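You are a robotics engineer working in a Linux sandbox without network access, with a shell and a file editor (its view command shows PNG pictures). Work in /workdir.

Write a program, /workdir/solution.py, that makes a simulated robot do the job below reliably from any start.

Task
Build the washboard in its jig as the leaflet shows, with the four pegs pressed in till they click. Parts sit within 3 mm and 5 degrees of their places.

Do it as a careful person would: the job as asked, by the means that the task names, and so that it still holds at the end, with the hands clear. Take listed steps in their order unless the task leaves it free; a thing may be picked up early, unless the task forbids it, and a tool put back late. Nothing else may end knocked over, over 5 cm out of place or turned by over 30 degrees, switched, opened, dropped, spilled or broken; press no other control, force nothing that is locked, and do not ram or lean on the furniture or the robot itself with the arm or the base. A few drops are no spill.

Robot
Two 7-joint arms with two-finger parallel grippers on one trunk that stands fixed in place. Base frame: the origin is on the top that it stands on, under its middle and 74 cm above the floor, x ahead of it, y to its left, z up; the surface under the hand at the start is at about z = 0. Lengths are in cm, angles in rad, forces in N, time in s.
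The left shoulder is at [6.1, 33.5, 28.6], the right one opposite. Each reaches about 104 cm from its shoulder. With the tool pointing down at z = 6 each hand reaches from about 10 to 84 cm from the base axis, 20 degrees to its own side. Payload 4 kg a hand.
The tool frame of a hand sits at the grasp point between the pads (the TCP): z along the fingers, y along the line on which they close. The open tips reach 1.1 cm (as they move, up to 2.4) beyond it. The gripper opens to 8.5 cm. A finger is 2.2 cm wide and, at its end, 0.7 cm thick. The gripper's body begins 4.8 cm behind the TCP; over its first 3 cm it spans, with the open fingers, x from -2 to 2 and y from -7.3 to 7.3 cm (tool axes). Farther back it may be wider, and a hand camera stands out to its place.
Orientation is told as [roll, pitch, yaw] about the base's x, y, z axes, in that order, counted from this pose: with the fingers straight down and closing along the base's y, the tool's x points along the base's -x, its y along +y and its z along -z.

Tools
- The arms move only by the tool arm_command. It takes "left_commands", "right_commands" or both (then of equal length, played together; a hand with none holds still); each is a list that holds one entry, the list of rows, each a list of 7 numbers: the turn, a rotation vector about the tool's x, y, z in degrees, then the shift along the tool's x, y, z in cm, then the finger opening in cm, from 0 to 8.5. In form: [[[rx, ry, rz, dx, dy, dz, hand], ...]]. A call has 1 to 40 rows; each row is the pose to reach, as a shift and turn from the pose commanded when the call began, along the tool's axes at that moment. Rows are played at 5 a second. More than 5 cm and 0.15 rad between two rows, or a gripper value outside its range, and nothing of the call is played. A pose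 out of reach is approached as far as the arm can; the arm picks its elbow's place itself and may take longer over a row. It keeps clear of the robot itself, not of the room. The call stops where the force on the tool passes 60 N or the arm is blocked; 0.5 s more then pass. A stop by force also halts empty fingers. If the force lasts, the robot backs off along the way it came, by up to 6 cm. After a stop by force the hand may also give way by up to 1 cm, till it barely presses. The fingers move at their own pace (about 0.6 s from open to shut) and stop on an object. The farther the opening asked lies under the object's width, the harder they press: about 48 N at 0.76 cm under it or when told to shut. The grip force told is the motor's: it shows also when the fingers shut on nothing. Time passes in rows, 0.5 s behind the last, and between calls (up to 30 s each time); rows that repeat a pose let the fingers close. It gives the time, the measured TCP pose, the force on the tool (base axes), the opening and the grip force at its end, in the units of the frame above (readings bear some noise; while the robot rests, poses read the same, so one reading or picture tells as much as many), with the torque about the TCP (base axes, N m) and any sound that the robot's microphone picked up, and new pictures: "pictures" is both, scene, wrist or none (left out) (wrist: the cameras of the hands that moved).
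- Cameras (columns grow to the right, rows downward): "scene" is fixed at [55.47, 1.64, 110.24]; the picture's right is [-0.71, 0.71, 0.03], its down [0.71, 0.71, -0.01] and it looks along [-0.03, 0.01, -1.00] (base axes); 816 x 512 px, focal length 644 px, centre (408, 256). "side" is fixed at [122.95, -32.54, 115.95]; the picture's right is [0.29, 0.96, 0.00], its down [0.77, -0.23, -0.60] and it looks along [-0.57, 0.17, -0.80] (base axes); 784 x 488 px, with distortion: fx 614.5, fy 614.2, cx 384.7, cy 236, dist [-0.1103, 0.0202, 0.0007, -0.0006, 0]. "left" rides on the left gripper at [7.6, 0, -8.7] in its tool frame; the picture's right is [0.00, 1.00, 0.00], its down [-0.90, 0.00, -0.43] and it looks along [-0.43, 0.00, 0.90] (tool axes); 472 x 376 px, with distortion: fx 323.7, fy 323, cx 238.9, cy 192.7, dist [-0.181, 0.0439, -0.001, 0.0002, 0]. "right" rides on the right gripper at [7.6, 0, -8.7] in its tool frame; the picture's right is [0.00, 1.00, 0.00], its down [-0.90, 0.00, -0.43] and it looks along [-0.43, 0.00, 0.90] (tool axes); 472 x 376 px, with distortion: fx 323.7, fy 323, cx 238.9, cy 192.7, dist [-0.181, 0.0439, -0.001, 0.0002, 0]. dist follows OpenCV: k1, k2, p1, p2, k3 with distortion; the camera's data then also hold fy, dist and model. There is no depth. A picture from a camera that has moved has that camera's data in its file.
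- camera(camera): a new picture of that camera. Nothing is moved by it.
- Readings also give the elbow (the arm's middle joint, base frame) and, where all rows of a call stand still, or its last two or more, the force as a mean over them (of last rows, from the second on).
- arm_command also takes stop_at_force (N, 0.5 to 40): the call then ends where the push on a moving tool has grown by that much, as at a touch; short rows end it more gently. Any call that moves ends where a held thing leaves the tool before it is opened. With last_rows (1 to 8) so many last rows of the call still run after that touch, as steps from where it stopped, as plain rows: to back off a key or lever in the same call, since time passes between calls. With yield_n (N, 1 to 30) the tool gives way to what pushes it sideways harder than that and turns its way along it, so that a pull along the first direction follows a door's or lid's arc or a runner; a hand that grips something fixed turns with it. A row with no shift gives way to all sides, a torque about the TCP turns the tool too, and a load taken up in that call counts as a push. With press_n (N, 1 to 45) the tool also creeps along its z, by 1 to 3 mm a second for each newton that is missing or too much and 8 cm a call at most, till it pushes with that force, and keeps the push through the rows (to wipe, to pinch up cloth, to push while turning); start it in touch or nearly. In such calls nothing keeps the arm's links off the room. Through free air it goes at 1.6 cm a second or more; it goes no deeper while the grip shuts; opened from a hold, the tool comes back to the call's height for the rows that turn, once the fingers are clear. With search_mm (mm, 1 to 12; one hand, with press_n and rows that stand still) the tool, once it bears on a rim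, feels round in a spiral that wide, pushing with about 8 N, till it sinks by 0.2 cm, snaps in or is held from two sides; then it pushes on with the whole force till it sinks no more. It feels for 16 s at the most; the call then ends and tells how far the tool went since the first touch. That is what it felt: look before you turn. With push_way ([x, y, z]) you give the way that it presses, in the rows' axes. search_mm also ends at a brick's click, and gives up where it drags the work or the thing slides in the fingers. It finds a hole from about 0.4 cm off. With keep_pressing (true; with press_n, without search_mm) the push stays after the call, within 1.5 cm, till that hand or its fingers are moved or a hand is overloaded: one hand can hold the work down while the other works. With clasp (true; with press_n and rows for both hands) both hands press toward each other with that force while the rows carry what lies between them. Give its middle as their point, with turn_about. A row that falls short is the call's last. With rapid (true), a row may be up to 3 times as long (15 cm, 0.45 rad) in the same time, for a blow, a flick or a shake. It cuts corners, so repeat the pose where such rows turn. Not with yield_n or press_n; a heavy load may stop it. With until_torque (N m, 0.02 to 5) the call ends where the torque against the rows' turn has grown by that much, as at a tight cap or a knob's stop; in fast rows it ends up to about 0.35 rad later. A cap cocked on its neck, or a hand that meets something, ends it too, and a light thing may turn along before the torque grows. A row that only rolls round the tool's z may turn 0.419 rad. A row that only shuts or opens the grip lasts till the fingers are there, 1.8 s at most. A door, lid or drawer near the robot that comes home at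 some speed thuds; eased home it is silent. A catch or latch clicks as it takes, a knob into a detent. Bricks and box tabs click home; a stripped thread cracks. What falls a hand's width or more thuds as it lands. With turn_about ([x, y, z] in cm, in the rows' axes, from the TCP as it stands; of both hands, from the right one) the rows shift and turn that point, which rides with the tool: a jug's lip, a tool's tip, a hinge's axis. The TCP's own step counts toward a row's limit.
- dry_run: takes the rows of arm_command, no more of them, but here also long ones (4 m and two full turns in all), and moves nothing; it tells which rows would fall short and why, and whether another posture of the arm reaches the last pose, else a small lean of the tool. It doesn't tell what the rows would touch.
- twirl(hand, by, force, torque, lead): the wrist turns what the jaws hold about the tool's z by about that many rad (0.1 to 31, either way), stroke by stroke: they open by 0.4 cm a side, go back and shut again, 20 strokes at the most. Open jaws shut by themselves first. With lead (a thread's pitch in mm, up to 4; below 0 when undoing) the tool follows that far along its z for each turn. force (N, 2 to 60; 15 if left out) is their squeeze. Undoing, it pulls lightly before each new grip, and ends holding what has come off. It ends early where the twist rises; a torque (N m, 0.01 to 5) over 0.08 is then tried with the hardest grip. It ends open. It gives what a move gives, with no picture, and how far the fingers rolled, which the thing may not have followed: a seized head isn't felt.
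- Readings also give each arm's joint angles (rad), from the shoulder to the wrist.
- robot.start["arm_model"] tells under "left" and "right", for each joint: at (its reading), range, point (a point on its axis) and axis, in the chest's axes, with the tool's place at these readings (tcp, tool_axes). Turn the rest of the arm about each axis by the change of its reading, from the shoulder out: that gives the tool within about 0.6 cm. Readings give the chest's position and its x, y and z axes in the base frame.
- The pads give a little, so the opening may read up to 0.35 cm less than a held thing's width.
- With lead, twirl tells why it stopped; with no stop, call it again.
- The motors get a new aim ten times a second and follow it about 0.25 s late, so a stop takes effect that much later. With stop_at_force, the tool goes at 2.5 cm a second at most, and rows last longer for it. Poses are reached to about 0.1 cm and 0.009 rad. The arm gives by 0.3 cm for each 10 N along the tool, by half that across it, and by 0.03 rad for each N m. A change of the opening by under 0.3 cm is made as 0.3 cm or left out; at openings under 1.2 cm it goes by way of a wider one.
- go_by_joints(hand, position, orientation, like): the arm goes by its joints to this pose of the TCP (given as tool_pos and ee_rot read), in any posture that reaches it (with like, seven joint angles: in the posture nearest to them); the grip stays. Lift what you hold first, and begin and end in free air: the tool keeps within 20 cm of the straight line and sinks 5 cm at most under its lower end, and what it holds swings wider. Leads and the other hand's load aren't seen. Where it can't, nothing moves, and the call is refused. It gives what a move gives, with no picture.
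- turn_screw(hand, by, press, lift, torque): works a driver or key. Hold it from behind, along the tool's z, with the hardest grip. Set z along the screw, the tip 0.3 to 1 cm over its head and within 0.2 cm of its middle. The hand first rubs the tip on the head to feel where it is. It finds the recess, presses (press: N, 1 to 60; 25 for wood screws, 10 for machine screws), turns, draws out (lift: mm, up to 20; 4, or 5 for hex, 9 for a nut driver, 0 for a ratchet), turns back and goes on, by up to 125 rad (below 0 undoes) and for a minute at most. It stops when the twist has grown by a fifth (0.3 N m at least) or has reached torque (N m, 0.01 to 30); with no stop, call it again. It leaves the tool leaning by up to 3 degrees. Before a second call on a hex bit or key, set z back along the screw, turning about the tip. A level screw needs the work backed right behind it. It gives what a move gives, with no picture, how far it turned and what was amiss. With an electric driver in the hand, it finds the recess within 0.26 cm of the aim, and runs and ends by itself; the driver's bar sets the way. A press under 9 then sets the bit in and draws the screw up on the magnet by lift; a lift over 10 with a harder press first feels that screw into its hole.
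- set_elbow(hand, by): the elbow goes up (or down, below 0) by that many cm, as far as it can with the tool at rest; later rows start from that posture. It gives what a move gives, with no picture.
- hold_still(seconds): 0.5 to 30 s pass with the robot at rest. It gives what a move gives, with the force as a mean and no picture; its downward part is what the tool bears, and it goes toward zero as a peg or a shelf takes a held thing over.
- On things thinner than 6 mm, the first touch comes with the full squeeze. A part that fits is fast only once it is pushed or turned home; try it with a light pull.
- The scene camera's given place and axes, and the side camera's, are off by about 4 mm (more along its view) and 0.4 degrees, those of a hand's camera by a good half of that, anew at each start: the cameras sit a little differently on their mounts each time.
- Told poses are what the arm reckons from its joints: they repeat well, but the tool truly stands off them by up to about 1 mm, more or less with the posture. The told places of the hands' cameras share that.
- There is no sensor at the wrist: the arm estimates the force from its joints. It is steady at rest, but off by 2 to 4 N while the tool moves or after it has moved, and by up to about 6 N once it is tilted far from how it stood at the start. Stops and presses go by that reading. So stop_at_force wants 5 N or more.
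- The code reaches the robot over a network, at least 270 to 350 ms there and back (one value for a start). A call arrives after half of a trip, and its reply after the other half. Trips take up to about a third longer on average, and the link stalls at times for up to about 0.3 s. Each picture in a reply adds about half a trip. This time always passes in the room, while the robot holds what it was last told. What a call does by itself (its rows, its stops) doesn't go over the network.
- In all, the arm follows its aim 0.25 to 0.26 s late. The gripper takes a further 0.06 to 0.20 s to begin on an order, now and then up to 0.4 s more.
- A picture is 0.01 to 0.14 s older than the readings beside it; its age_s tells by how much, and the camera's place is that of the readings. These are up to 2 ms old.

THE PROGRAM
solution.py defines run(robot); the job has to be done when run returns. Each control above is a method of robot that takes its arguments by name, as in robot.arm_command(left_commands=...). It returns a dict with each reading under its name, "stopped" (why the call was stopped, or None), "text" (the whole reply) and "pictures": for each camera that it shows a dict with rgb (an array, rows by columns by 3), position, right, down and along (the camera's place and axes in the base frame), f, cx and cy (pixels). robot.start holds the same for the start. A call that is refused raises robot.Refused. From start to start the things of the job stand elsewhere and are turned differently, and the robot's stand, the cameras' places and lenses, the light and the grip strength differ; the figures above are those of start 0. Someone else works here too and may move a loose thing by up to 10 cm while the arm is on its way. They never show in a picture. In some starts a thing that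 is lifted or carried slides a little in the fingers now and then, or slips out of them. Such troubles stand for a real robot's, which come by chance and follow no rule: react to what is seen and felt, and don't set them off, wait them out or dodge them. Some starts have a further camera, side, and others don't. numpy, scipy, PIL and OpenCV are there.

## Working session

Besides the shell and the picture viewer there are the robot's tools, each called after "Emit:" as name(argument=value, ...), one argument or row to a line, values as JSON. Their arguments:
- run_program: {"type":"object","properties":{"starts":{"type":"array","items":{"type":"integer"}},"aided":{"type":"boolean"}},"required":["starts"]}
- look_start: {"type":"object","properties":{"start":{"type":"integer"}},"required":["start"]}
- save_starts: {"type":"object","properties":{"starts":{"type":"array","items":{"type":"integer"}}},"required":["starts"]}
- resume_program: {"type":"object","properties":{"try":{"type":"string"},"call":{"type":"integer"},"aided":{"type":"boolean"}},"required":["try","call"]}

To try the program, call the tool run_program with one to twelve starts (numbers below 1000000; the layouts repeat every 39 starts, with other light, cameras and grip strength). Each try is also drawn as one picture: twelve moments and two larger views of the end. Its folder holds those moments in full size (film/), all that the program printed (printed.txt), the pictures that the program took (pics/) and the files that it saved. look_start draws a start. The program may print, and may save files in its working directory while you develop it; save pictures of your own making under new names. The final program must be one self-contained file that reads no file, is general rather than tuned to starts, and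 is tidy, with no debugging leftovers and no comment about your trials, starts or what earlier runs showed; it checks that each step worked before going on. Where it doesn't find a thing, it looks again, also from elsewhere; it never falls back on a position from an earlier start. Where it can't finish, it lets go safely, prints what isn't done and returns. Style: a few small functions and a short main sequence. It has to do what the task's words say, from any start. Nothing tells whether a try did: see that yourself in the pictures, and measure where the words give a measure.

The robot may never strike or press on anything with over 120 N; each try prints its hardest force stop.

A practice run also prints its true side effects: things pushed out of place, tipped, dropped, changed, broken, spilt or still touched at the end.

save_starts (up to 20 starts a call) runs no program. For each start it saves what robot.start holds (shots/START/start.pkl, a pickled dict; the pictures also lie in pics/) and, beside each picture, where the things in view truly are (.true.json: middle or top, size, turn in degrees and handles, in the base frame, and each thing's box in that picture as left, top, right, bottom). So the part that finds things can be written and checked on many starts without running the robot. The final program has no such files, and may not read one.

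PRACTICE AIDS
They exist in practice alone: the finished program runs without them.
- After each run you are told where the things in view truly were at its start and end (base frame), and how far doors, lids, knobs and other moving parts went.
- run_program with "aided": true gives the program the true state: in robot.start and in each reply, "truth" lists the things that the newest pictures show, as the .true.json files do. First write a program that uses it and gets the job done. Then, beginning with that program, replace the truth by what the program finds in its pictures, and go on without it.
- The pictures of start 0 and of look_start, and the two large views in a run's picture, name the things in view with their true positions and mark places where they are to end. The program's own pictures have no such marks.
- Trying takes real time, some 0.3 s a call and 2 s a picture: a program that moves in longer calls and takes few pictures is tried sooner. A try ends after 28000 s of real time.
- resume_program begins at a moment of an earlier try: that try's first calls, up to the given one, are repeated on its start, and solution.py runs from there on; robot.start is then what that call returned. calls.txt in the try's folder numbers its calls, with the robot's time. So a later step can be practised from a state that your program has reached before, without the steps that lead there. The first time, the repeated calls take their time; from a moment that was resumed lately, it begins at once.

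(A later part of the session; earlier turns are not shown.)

View /workdir/v/a.png

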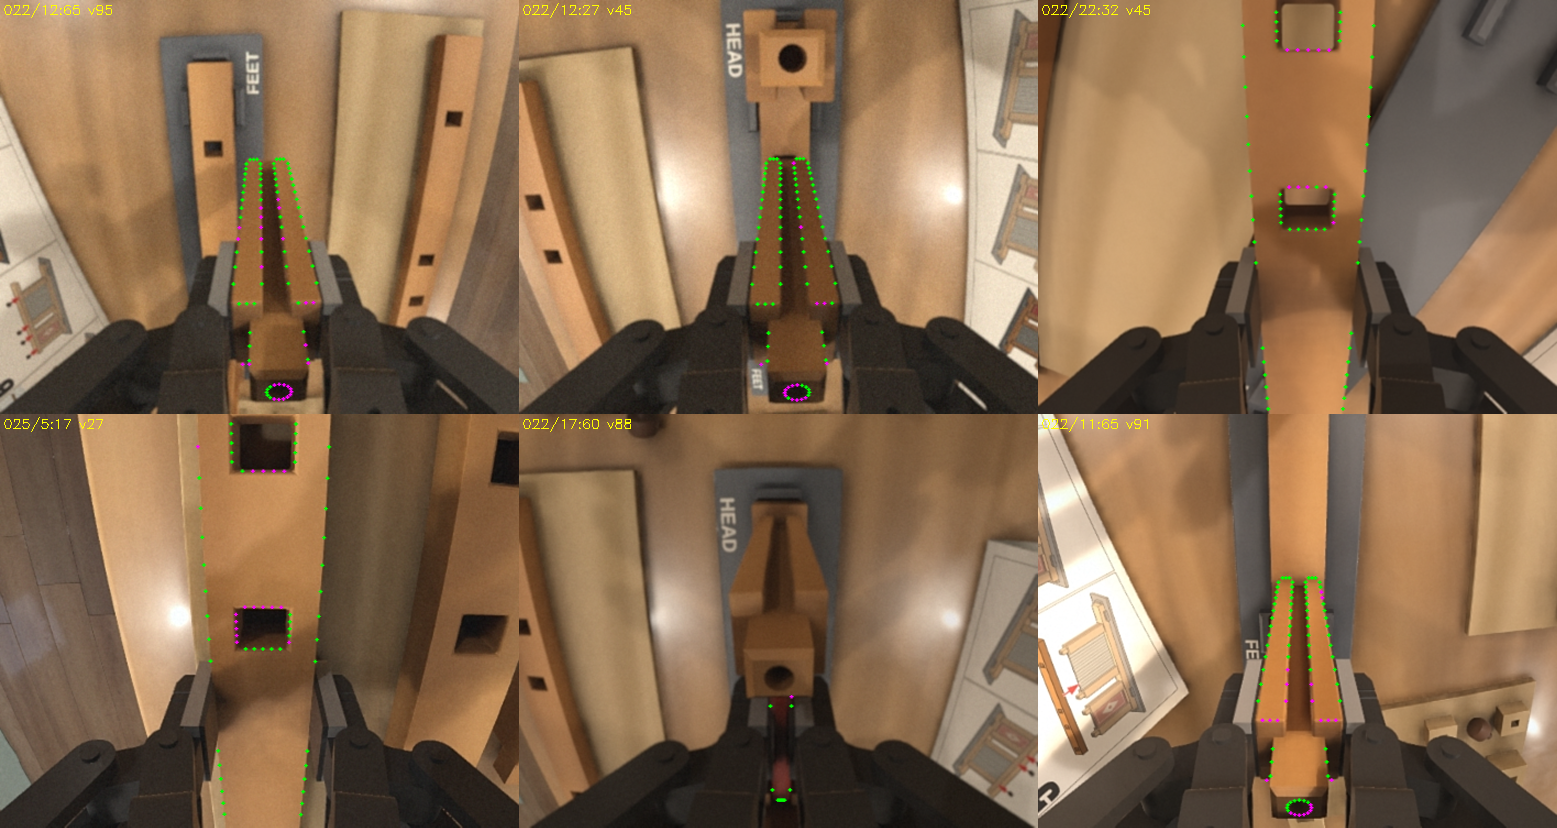

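```bash
cd /workdir && wc -l src/*.py && cat src/10_geometry.py src/20_shapes.py src/30_camera.py
```

```text
  136 src/10_geometry.py
  188 src/20_shapes.py
  176 src/30_camera.py
  221 src/40_arm.py
  127 src/50_find.py
  115 src/60_bench.py
  230 src/70_work.py
   79 src/80_pegs.py
   79 src/90_main.py
 1351 total
"""Builds the washboard in its jig: leg, four rails, two boards, second leg, four pegs.

Lengths are in cm and angles in rad. A pose is a 4 x 4 matrix in the base frame, unless it is
said to be in another. Parts are found in the pictures of the hand cameras, and measured by laying
the edges of their known shapes on those in the picture: before the grasp, in the hand, and in place.
"""
from itertools import product

import cv2
import numpy as np
from numpy.linalg import inv, norm
from scipy.spatial.transform import Rotation

# ---------------------------------------------------------------- sizes of the kit

JIG_TOP = 1.0                        # the floor of the jig; its x runs from HEAD to FEET
MORTISES = (-15.2, -8.0, -3.0, 10.5)  # along a leg, from its middle
RAIL_BODY, RAIL_END = 6.5, 8.4       # from a rail's middle to its shoulders and to its ends
BOARD_HALF_HEIGHT = 6.45
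PEG_HEAD, PEG_SHANK, PEG_HALF = 0.95, 0.28, 1.2   # two radii, and the length of head and of shank
TRAY_TOP = 0.8                       # the parts are laid out on trays
HOLDERS = (-9.6, -3.2, 3.2, 9.6)     # along the rail tray, from its middle
BOARDS = ("head board", "ribbed panel")
WIDTHS = {"leg": 3.2, "rail": 2.4, "head board": 0.6, "ribbed panel": 0.6, "peg": 2 * PEG_HEAD}   # between the fingers
UP = np.array([0.0, 0.0, 1.0])


class Stuck(Exception):
    """A step did not work out."""


# ---------------------------------------------------------------- poses


def frame(position=(0, 0, 0), axes=np.eye(3)):
    pose = np.eye(4)
    pose[:3, :3], pose[:3, 3] = axes, position
    return pose


def shift(x=0.0, y=0.0, z=0.0):
    return frame((x, y, z))


def turn(x=0.0, y=0.0, z=0.0):
    return frame(axes=Rotation.from_rotvec([x, y, z]).as_matrix())


def twist(six):
    return shift(*six[:3]) @ turn(*six[3:])


def untwist(pose):
    return np.r_[pose[:3, 3], Rotation.from_matrix(pose[:3, :3]).as_rotvec()]


def level(x, y, z, yaw):
    return shift(x, y, z) @ turn(z=yaw)


def heading(pose):
    return np.arctan2(pose[1, 0], pose[0, 0])


def apply(pose, points):
    return np.asarray(points) @ pose[:3, :3].T + pose[:3, 3]


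def distance(a, b):
    return norm(a[:3, 3] - b[:3, 3])


def wrap(angle):
    return (angle + np.pi) % (2 * np.pi) - np.pi


def swing(start, end):
    """The rotation vector of the least turn that takes one direction to another."""
    axis = np.cross(start, end)
    if norm(axis) < 1e-9:
        return np.array([np.pi * (start @ end < 0), 0, 0])
    return axis / norm(axis) * np.arctan2(norm(axis), start @ end)


def line(start, end, step, turn_step=0.12):
    """Evenly spaced poses after start, up to end."""
    change = untwist(inv(start) @ end)
    count = int(max(1, np.ceil(norm(change[:3]) / step), np.ceil(norm(change[3:]) / turn_step)))
    return [start @ twist(change * k / count) for k in range(1, count + 1)]


def box(middle, half):
    return frame(middle), np.array(half, float)


def placed(pose, boxes):
    return [(pose @ place, half) for place, half in boxes]


def box_points(boxes, spacing=1.5):
    """Points that fill the boxes."""
    grids = [apply(place, list(product(*(np.linspace(-size, size, int(2 * size / spacing) + 2) for size in half))))
             for place, half in boxes]
    return np.concatenate([np.zeros((0, 3)), *grids])


def beyond(points, place, half):
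    """How far each point is from a box; below 0 inside it."""
    x, y, z = np.moveaxis(np.abs((points - place[:3, 3]) @ place[:3, :3]) - half, -1, 0)
    outside = np.sqrt(np.maximum(x, 0) ** 2 + np.maximum(y, 0) ** 2 + np.maximum(z, 0) ** 2)
    return outside + np.minimum(np.maximum(np.maximum(x, y), z), 0)


def gaps(centres, radii, boxes, enough=2.0):
    """For each row of balls: how near it comes to the boxes, up to a gap that is enough."""
    nearest, middles = np.full(len(centres), enough), centres.mean(1)
    sizes = (norm(centres - middles[:, None], axis=2) + radii).max(1)
    for one in boxes:
        near = beyond(middles, *one) < sizes + nearest
        if near.any():
            nearest[near] = np.minimum(nearest[near], (beyond(centres[near], *one) - radii).min(1))
    return nearest


def hidden(eye, points, boxes):
    """Which points have a box between them and the eye."""
    blocked = np.zeros(len(points), bool)
    for place, half in boxes:
        start = (eye - place[:3, 3]) @ place[:3, :3]
        rays = (points - eye) @ place[:3, :3] + 1e-12
        near, far = (0.01 - half - start) / rays, (half - 0.01 - start) / rays
        enter, leave = np.minimum(near, far).max(1), np.maximum(near, far).min(1)
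        blocked |= (enter < leave) & (enter < 1) & (leave > 0)
    return blocked


# ---------------------------------------------------------------- shapes


class Shape:
    """Boxes that stand for a thing, and points on its edges, each with the edge's direction and darker side."""

    def __init__(self, *boxes):
        self.boxes = list(boxes)
        self.edges = np.zeros((0, 3, 3))

    def add(self, points, along, darker=(0, 0, 0)):
        self.edges = np.r_[self.edges, np.stack(np.broadcast_arrays(points, along, darker), axis=1)]

    def line(self, start, end, count, darker=(0, 0, 0)):
        along = np.subtract(end, start)
        self.add(np.linspace(start, end, count + 2)[1:-1], along / norm(along), darker)

    def rectangle(self, middle, half_x, half_y, counts, dark_inside=0):
        x, y, z = middle
        for side in (-1, 1):
            dark = -side * dark_inside
            self.line((x - half_x, y + side * half_y, z), (x + half_x, y + side * half_y, z), counts[0], (0, dark, 0))
            self.line((x + side * half_x, y - half_y, z), (x + side * half_x, y + half_y, z), counts[1], (dark, 0, 0))

    def circle(self, z, radius, count, dark_inside=0):
        angles = np.linspace(0, 2 * np.pi, count, endpoint=False)
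        outward = np.c_[np.cos(angles), np.sin(angles), np.zeros(count)]
        self.add(radius * outward + z * UP, np.cross(UP, outward), -dark_inside * outward)

    def seen_from(self, eye):
        return self.edges


class Plate(Shape):
    """A plate on the table, known by its outline."""

    def __init__(self, half_x, half_y, top, dark, *boxes):
        super().__init__(box((0, 0, top / 2), (half_x, half_y, top / 2)), *boxes)
        self.dark = dark
        self.rectangle((0, 0, top), half_x, half_y, (int(2.5 * half_x) + 5, int(2.5 * half_y) + 5), dark_inside=1)

    def seen_from(self, eye):
        edges = self.edges.copy()
        edges[np.sum((eye - edges[:, 0]) * edges[:, 2], axis=1) < 0, 0, 2] = 0
        edges[:, 2] *= self.dark
        return edges


class Board(Shape):
    """Upright, with its faces toward y; known by its outline and, if it has ribs, by their ends."""

    def __init__(self, half_width, bevel, ribs=0):
        super().__init__(box((0, 0, 0), (half_width - 0.1, 0.1, BOARD_HALF_HEIGHT - 0.1)))
        self.core, self.bevel, self.ribs = np.array([half_width, 0.3, BOARD_HALF_HEIGHT]) - bevel, bevel, ribs
        rate = np.pi * ribs / half_width
        for x, side in product(np.linspace(-half_width, half_width, 4 * ribs + 1)[1:-1], (-1, 1)):
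            along = np.array([1, -side * 0.09 * rate * np.sin(rate * x), 0])
            self.add([(x, side * (0.21 + 0.09 * np.cos(rate * x)), BOARD_HALF_HEIGHT)], along / norm(along))

    def seen_from(self, eye):
        shape = Shape()
        for axis, signs in product(range(3), product((-1, 1), repeat=2)):
            out, along = np.insert(signs, axis, 0), np.eye(3)[axis]
            middle = out * self.core
            faces = np.sum(out * (eye - middle) > 0)
            normal = np.cross(along, eye - middle) if faces == 1 else out
            middle = middle + self.bevel * normal / norm(normal) * np.sign(normal @ out)
            if (faces == 1 or (faces == 2 and axis == 1)) and (axis > 0 or (out[2] > 0 and not self.ribs)):
                shape.line(middle - along * self.core, middle + along * self.core, 6 if axis == 1 else 16)
        return np.r_[self.edges, shape.edges]


class Peg(Shape):
    """Head up, with its neck at the origin; known by its outline."""

    radii, heights = (0.1, PEG_SHANK, PEG_SHANK, 0.94, 0.92, 0.82, 0.5), (-1.22, -1.1, -0.01, 0, 0.8, 1.02, 1.1)

    def __init__(self):
        heads = [(turn(z=yaw) @ shift(z=PEG_HALF / 2), np.array([0.88, 0.37, PEG_HALF / 2]))
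                 for yaw in np.arange(4) * np.pi / 4]
        super().__init__(*heads, box((0, 0, -PEG_HALF / 2), (PEG_SHANK, PEG_SHANK, PEG_HALF / 2)))
        for k in (0, 1, 3, 4, 5, 6):
            self.circle(self.heights[k], self.radii[k], int(8 + 32 * self.radii[k]))

    def seen_from(self, eye):
        sides = Shape()
        for k, side in product((1, 3), (-1, 1)):
            angle = np.arctan2(eye[1], eye[0]) + side * np.arccos(min(1, self.radii[k] / norm(eye[:2])))
            sides.line(*(apply(turn(z=angle), (self.radii[j], 0, self.heights[j])) for j in (k, k + 1)), 7)
        edges = np.r_[self.edges, sides.edges]
        points = edges[:, 0]
        edges[:, 2] = np.where(points[:, 2:] < 0, -0.5, 0.4) * PEG_HALF * UP - points
        rays = points + np.linspace(-2, 2, 61)[:, None, None] * (eye - points) / norm(eye - points, axis=1, keepdims=True)
        radius = np.min([np.interp(rays[..., 2] + dz, self.heights, self.radii, 0, 0) for dz in (-0.015, 0.015)], axis=0)
        return edges[~(norm(rays[..., :2], axis=-1) < radius - 0.015).any(0)]


def jig_shape():
    stops = [box((x, y, 1.5), (1.5, 0.4, 0.5)) for x in (-11.6, 13.5) for y in (-2.15, 2.15)]
    ends = [box((x, 0, 1.5), (0.4, 1.5, 0.5)) for x in (-17.55, 17.55)]
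    return Plate(19, 4, JIG_TOP, True, *stops, *ends)


def leg_shape():
    cuts = np.reshape([-17, *np.add.outer(MORTISES, (-0.675, 0.675)).ravel(), 17], (-1, 2))
    shape = Shape(*(box((0, y, 0), (17, 0.41, 1)) for y in (-1.19, 1.19)),
                  *(box(((a + b) / 2, 0, 0), ((b - a) / 2, 1, 1)) for a, b in cuts))
    shape.rectangle((0, 0, 1), 17, 1.6, (44, 5))
    for x in MORTISES:
        shape.rectangle((x, 0, 1), 0.675, 0.775, (5, 5), dark_inside=1)
    return shape


def rail_shape():
    """Upright, with its grooves facing along x."""
    side, lip, tenon_x, tenon_y = 1.185, 0.38, 0.6, 0.7
    cheeks = [box((0, k * (side + lip) / 2, 0), (side, (side - lip) / 2, RAIL_BODY)) for k in (-1, 1)]
    shape = Shape(box((0, 0, 0), (tenon_x, tenon_y, RAIL_END - 0.05)), *cheeks)
    for i, j in product((-1, 1), repeat=2):
        shape.line((i * side, j * side, -RAIL_BODY), (i * side, j * side, RAIL_BODY), 14)
        shape.line((i * side, j * lip, -RAIL_BODY), (i * side, j * lip, RAIL_BODY), 14, darker=(0, -j, 0))
        shape.line((-side, i * side, j * RAIL_BODY), (side, i * side, j * RAIL_BODY), 6)
        for k in (-1, 1):
            shape.line((i * side, j * lip, k * RAIL_BODY), (i * side, j * side, k * RAIL_BODY), 3)
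            shape.line((i * tenon_x, j * tenon_y, k * RAIL_BODY), (i * tenon_x, j * tenon_y, k * RAIL_END), 3)
    for k in (-1, 1):
        shape.circle(k * RAIL_END, 0.295, 16, dark_inside=1)
    return shape


def hole_shape():
    """The hole in the end of a tenon."""
    shape = Shape()
    shape.circle(0, 0.295, 24, dark_inside=1)
    return shape


def rail_tray_shape():
    holders = [box((x, y, top / 2), (half, half, top / 2))
               for x, half, top in ((-3.2, 1.6, 2.9), (3.6, 1.1, 2.2)) for y in HOLDERS]
    return Plate(6.5, 12, TRAY_TOP, False, *holders)


def leaflet_shape():
    """A sheet that leans toward y over its base plate."""
    sheet = shift(0, -2.9, 13.3) @ turn(x=-0.47), np.array([21.5, 0.8, 15.0])
    return Plate(21, 9.65, 0.3, False, sheet, box((0, 3, 9), (14, 5.5, 9)))


def pad_shape():
    """The pads of the open fingers, in the tool's frame."""
    shape = Shape()
    for k in (-1, 1):
        shape.line((1.125, k * 4.39, -2.5), (1.125, k * 4.39, 0.6), 12, darker=(0, -k, 0))
        shape.line((1.125, k * 4.9, -2.5), (1.125, k * 4.9, -0.2), 10, darker=(0, k, 0))
        shape.line((1.125, k * 4.4, -2.74), (1.125, k * 4.9, -2.74), 4)
        shape.line((-1.125, k * 4.275, -2.5), (-1.125, k * 4.275, 0.6), 12, darker=(0, k, 0))
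        shape.line((-0.7, k * 4.275, 1.06), (0.6, k * 4.275, 1.06), 6, darker=(0, 0, -1))
    return shape


PADS = pad_shape()
SHAPES = {"jig": jig_shape(), "leg": leg_shape(), "rail": rail_shape(), "peg": Peg(), "hole": hole_shape(),
          "head board": Board(2.95, 0.14), "ribbed panel": Board(6.1, 0.02, ribs=14),
          "rail tray": rail_tray_shape(), "leg tray": Plate(18.5, 6, TRAY_TOP, False), "leaflet": leaflet_shape()}
FLAT = (0.5, 0.5, 0.01, 0.0003, 0.0003, 0.06)   # how far a thing may be from where it was seen, along and about its axes
SPREADS = {"leg": (0.5, 0.5, 0.2, 0.1, 0.01, 0.06), "rail": (0.5, 0.5, 0.01, 0.01, 0.01, 0.2),
           "peg": (0.4, 0.4, 0.4, 0.2, 0.2, 0.001),
           "head board": (0.5, 0.5, 0.01, 0.03, 0.0003, 0.1), "ribbed panel": (0.5, 0.5, 0.01, 0.03, 0.0003, 0.1)}


class Thing:
    """Something on the table, where it was last seen."""

    def __init__(self, kind, pose):
        self.kind, self.pose = kind, pose
        self.shape = SHAPES[kind]
        self.source = pose      # where it was last picked up
        self.built = False      # whether it is in its place in the washboard

    @property
    def spread(self):
        return np.array(FLAT if self.built else SPREADS.get(self.kind, FLAT))

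    def boxes(self):
        return placed(self.pose, self.shape.boxes)


# ---------------------------------------------------------------- pictures


class View:
    """A picture, the camera that took it, and the boxes of the fingers in it."""

    def __init__(self, picture, mount=np.eye(4), tool=None, fingers=()):
        self.rgb = cv2.GaussianBlur(picture["rgb"].astype(np.float32), (0, 0), 0.6)
        axes = np.array([picture["right"], picture["down"], picture["along"]]).T
        self.told = frame(picture["position"], Rotation.from_matrix(axes).as_matrix())
        self.pose = self.told @ mount
        self.focal = np.array([picture["f"], picture.get("fy", picture["f"])])
        self.centre = np.array([picture["cx"], picture["cy"]])
        self.distortion = np.array(picture.get("dist", np.zeros(5)), float)
        self.tool, self.fingers = tool, list(fingers)

    @property
    def eye(self):
        return self.pose[:3, 3]

    def lens(self, points):
        """The pixels of points that are given in the camera's frame."""
        depth = np.maximum(points[..., 2], norm(points[..., :2], axis=-1) / 3 + 0.01)
        x, y = points[..., 0] / depth, points[..., 1] / depth
        k1, k2, p1, p2, k3 = self.distortion
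        r = np.minimum(x * x + y * y, 2)
        gain = 1 + r * (k1 + r * (k2 + r * k3))
        bent = [x * gain + 2 * p1 * x * y + p2 * (r + 2 * x * x), y * gain + p1 * (r + 2 * y * y) + 2 * p2 * x * y]
        return np.stack(bent, axis=-1) * self.focal + self.centre

    def pixels(self, points):
        return self.lens(apply(inv(self.pose), points))

    def rays(self, pixels):
        lens = np.array([[self.focal[0], 0, self.centre[0]], [0, self.focal[1], self.centre[1]], [0, 0, 1]])
        flat = cv2.undistortPoints(np.reshape(pixels, (-1, 1, 2)).astype(float), lens, self.distortion)[:, 0]
        return np.c_[flat, np.ones(len(flat))] @ self.pose[:3, :3].T

    def on_plane(self, pixels, z):
        rays = self.rays(pixels)
        return self.eye + rays * (z - self.eye[2]) / rays[:, 2:]

    def shows(self, points, boxes=()):
        """Which points lie in the picture and behind neither a finger nor one of the boxes."""
        pixels = self.pixels(points)
        inside = ((pixels > 3) & (pixels < np.array(self.rgb.shape[1::-1]) - 4)).all(1)
        inside[inside] = ~hidden(self.eye, points[inside], [*self.fingers, *boxes])
        return inside

    def tinted(self, tint, boxes):
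        """A weighted sum of the log colours, less its wider mean; NaN on the picture's rim, the fingers and the boxes."""
        clear = np.pad(np.ones(np.subtract(self.rgb.shape[:2], 2), np.float32), 1)
        for one in [*self.fingers, *boxes]:
            cv2.fillConvexPoly(clear, cv2.convexHull(self.pixels(box_points([one], 4)).astype(np.int32)), 0)
        tinted = np.log(self.rgb + 8) @ np.float32(tint)
        mean = cv2.blur(tinted * clear, (151, 151)) / (cv2.blur(clear, (151, 151)) + 1e-6)
        return np.where(clear > 0, tinted - mean, np.nan)


def sample(image, pixels):
    """The image at pixels, which come as an array of rows by columns by 2."""
    pixels = pixels.astype(np.float32)
    return cv2.remap(image, pixels[..., 0], pixels[..., 1], cv2.INTER_CUBIC, borderMode=cv2.BORDER_REPLICATE)


def nearest_edges(view, edges, pose, reach):
    """For edges at a pose in the camera's frame: the nearby edges of the picture, their normals and weights."""
    pixels = view.lens(apply(pose, edges[:, 0]))
    along, darker = (view.lens(apply(pose, edges[:, 0] + 0.01 * edges[:, k])) - pixels for k in (1, 2))
    along /= norm(along, axis=1, keepdims=True) + 1e-12
    normals = along[:, ::-1] * [1, -1]
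    offsets = np.arange(-reach - 1.5, reach + 1.6, 0.5)
    across = pixels[:, None] + offsets[:, None] * normals[:, None]
    colours = np.mean([sample(view.rgb, across + k * along[:, None]) for k in (-1.5, 0, 1.5)], axis=0)
    change = colours[:, 2:] - colours[:, :-2]
    grey = change.mean(2)
    strength = np.sqrt(grey ** 2 + 3 * change.var(2))
    strength[np.sum(darker * normals, axis=1)[:, None] * grey > 0] = 0
    before, here, after, offsets = strength[:, :-2], strength[:, 1:-1], strength[:, 2:], offsets[2:-2]
    score = np.sqrt(here) * ((here > before) & (here >= after)) * np.exp(-0.5 * (offsets / reach) ** 2)
    best = np.arange(len(edges)), score.argmax(1)
    found = score[best] > 0
    bend = np.minimum(before[best] - 2 * here[best] + after[best], -1e-6)
    offset = offsets[best[1]] + found * 0.25 * (before[best] - after[best]) / bend
    return pixels + offset[:, None] * normals, normals, found * np.clip((here[best] - 1.5) / 8, 0, 1)


def align(sightings, poses_for, spread, start=None, reaches=(8, 4, 2, 2)):
    """Find the numbers that lay edges on those of the pictures.

    sightings are pairs of a view and edges; poses_for(numbers) gives the pose of each in its
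    camera's frame; spread is how far from 0 each number is likely to be. Returns the numbers and,
    for each, the share of the edge points that tell of it and lie on an edge of the picture.
    """
    spread = np.array(spread, float)
    numbers = np.zeros(len(spread)) if start is None else np.array(start, float)
    for reach in reaches:
        found = [nearest_edges(view, edges, pose, reach) for (view, edges), pose in zip(sightings, poses_for(numbers))]
        pixels, normals, weights = (np.concatenate(part) for part in zip(*found))

        def misses(guess):
            drawn = [view.lens(apply(pose, edges[:, 0])) for (view, edges), pose in zip(sightings, poses_for(guess))]
            return np.sum((np.concatenate(drawn) - pixels) * normals, axis=1)

        miss = misses(numbers)
        slopes = np.array([misses(numbers + 1e-3 * nudge) - miss for nudge in np.diag(spread)]).T / 1e-3
        step = np.zeros(len(spread))
        for scale in np.geomspace(reach / 2, max(0.35, reach / 8), 8):
            weighted = slopes.T * 4 * weights / (1 + ((miss + slopes @ step) / scale) ** 2) ** 2
            step = -np.linalg.solve(weighted @ slopes + np.eye(len(step)), weighted @ miss + numbers / spread)
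        numbers = numbers + step * spread
    agrees = (np.abs(miss + slopes @ step) < 0.8) * np.minimum(1, 3 * weights)
    return numbers, agrees @ slopes ** 2 / (np.sum(slopes ** 2, axis=0) + 1e-9)


def sighting(view, thing, pose, boxes):
    """The view and those edges of the thing that it shows, if the thing is at this pose."""
    edges = thing.shape.seen_from(apply(inv(pose), view.eye))
    own = [] if thing.kind == "peg" else placed(pose, thing.shape.boxes)
    return view, edges[view.shows(apply(pose, edges[:, 0]), [*boxes, *own])]


def fit(views, thing, spread, boxes=(), pivot=None, start=np.zeros(6), reaches=(8, 4, 2, 2)):
    """The thing's pose near its last one, and how well the pictures bear it out, from 0 to 1.

    spread is how far it may have shifted along and turned about the axes of pivot, or its own.
    """
    pivot = thing.pose if pivot is None else pivot
    rest = inv(pivot) @ thing.pose
    for stage in (reaches[:1], reaches[1:]):
        sightings = [sighting(view, thing, pivot @ twist(start) @ rest, boxes) for view in views]
        sightings = [(view, edges) for view, edges in sightings if len(edges) >= 12]
        if not sightings:
            return thing.pose, 0.0
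        cameras = [inv(view.pose) @ pivot for view, _ in sightings]

        def poses_for(six):
            moved = twist(six) @ rest
            return [camera @ moved for camera in cameras]

        start, support = align(sightings, poses_for, spread, start, stage)
    return pivot @ twist(start) @ rest, support[:3][np.array(spread[:3]) >= 0.5 * max(spread[:3])].min()


def refit(views, thing, spread, boxes, pivot=None, starts=()):
    """Like fit, but it looks farther off only if the pictures do not clearly show the thing near its last pose."""
    fits = [fit(views, thing, np.divide(spread, 3), boxes, pivot, reaches=(2.5, 2, 2))]
    if fits[0][1] < 0.65:
        fits += [fit(views, thing, spread, boxes, pivot, np.array(start, float)) for start in (np.zeros(6), *starts)]
    pose, support = max(fits, key=lambda result: result[1])
    return (pose, support) if support > fits[0][1] + 0.1 else fits[0]


def calibrate(arm, views, things):
    """Find how the hand's camera sits, from its own finger pads and from things that several views show."""
    def poses(numbers):
        return [thing.pose @ twist(six) for thing, six in zip(things, numbers[6:].reshape(-1, 6))]

    def in_cameras(numbers):
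        mount, moved = twist(numbers[:6]), poses(numbers)
        return [inv(arm.camera @ mount), *(inv(view.told @ mount) @ moved[k] for view, k in pairs)]

    pads = View(arm.robot.start["pictures"][arm.hand]), PADS.edges
    boxes = [one for thing in things for one in thing.boxes()]
    spread = np.concatenate([[0.25] * 3, [0.005] * 3, *(thing.spread for thing in things)])
    numbers = np.r_[untwist(arm.mount), np.zeros(6 * len(things))]
    pairs = list(product(views, range(len(things))))
    for reaches in ((5, 3), (2, 2)) if things else ((16, 12, 8, 4, 2, 2),):
        seen = {(view, k): sighting(view, things[k], poses(numbers)[k], boxes) for view, k in pairs}
        pairs = [pair for pair in pairs if len(seen[pair][1]) >= 12]
        numbers, _ = align([pads, *(seen[pair] for pair in pairs)], in_cameras, spread, numbers, reaches)
        arm.mount = twist(numbers[:6])
        for view in views:
            view.pose = view.told @ arm.mount
```

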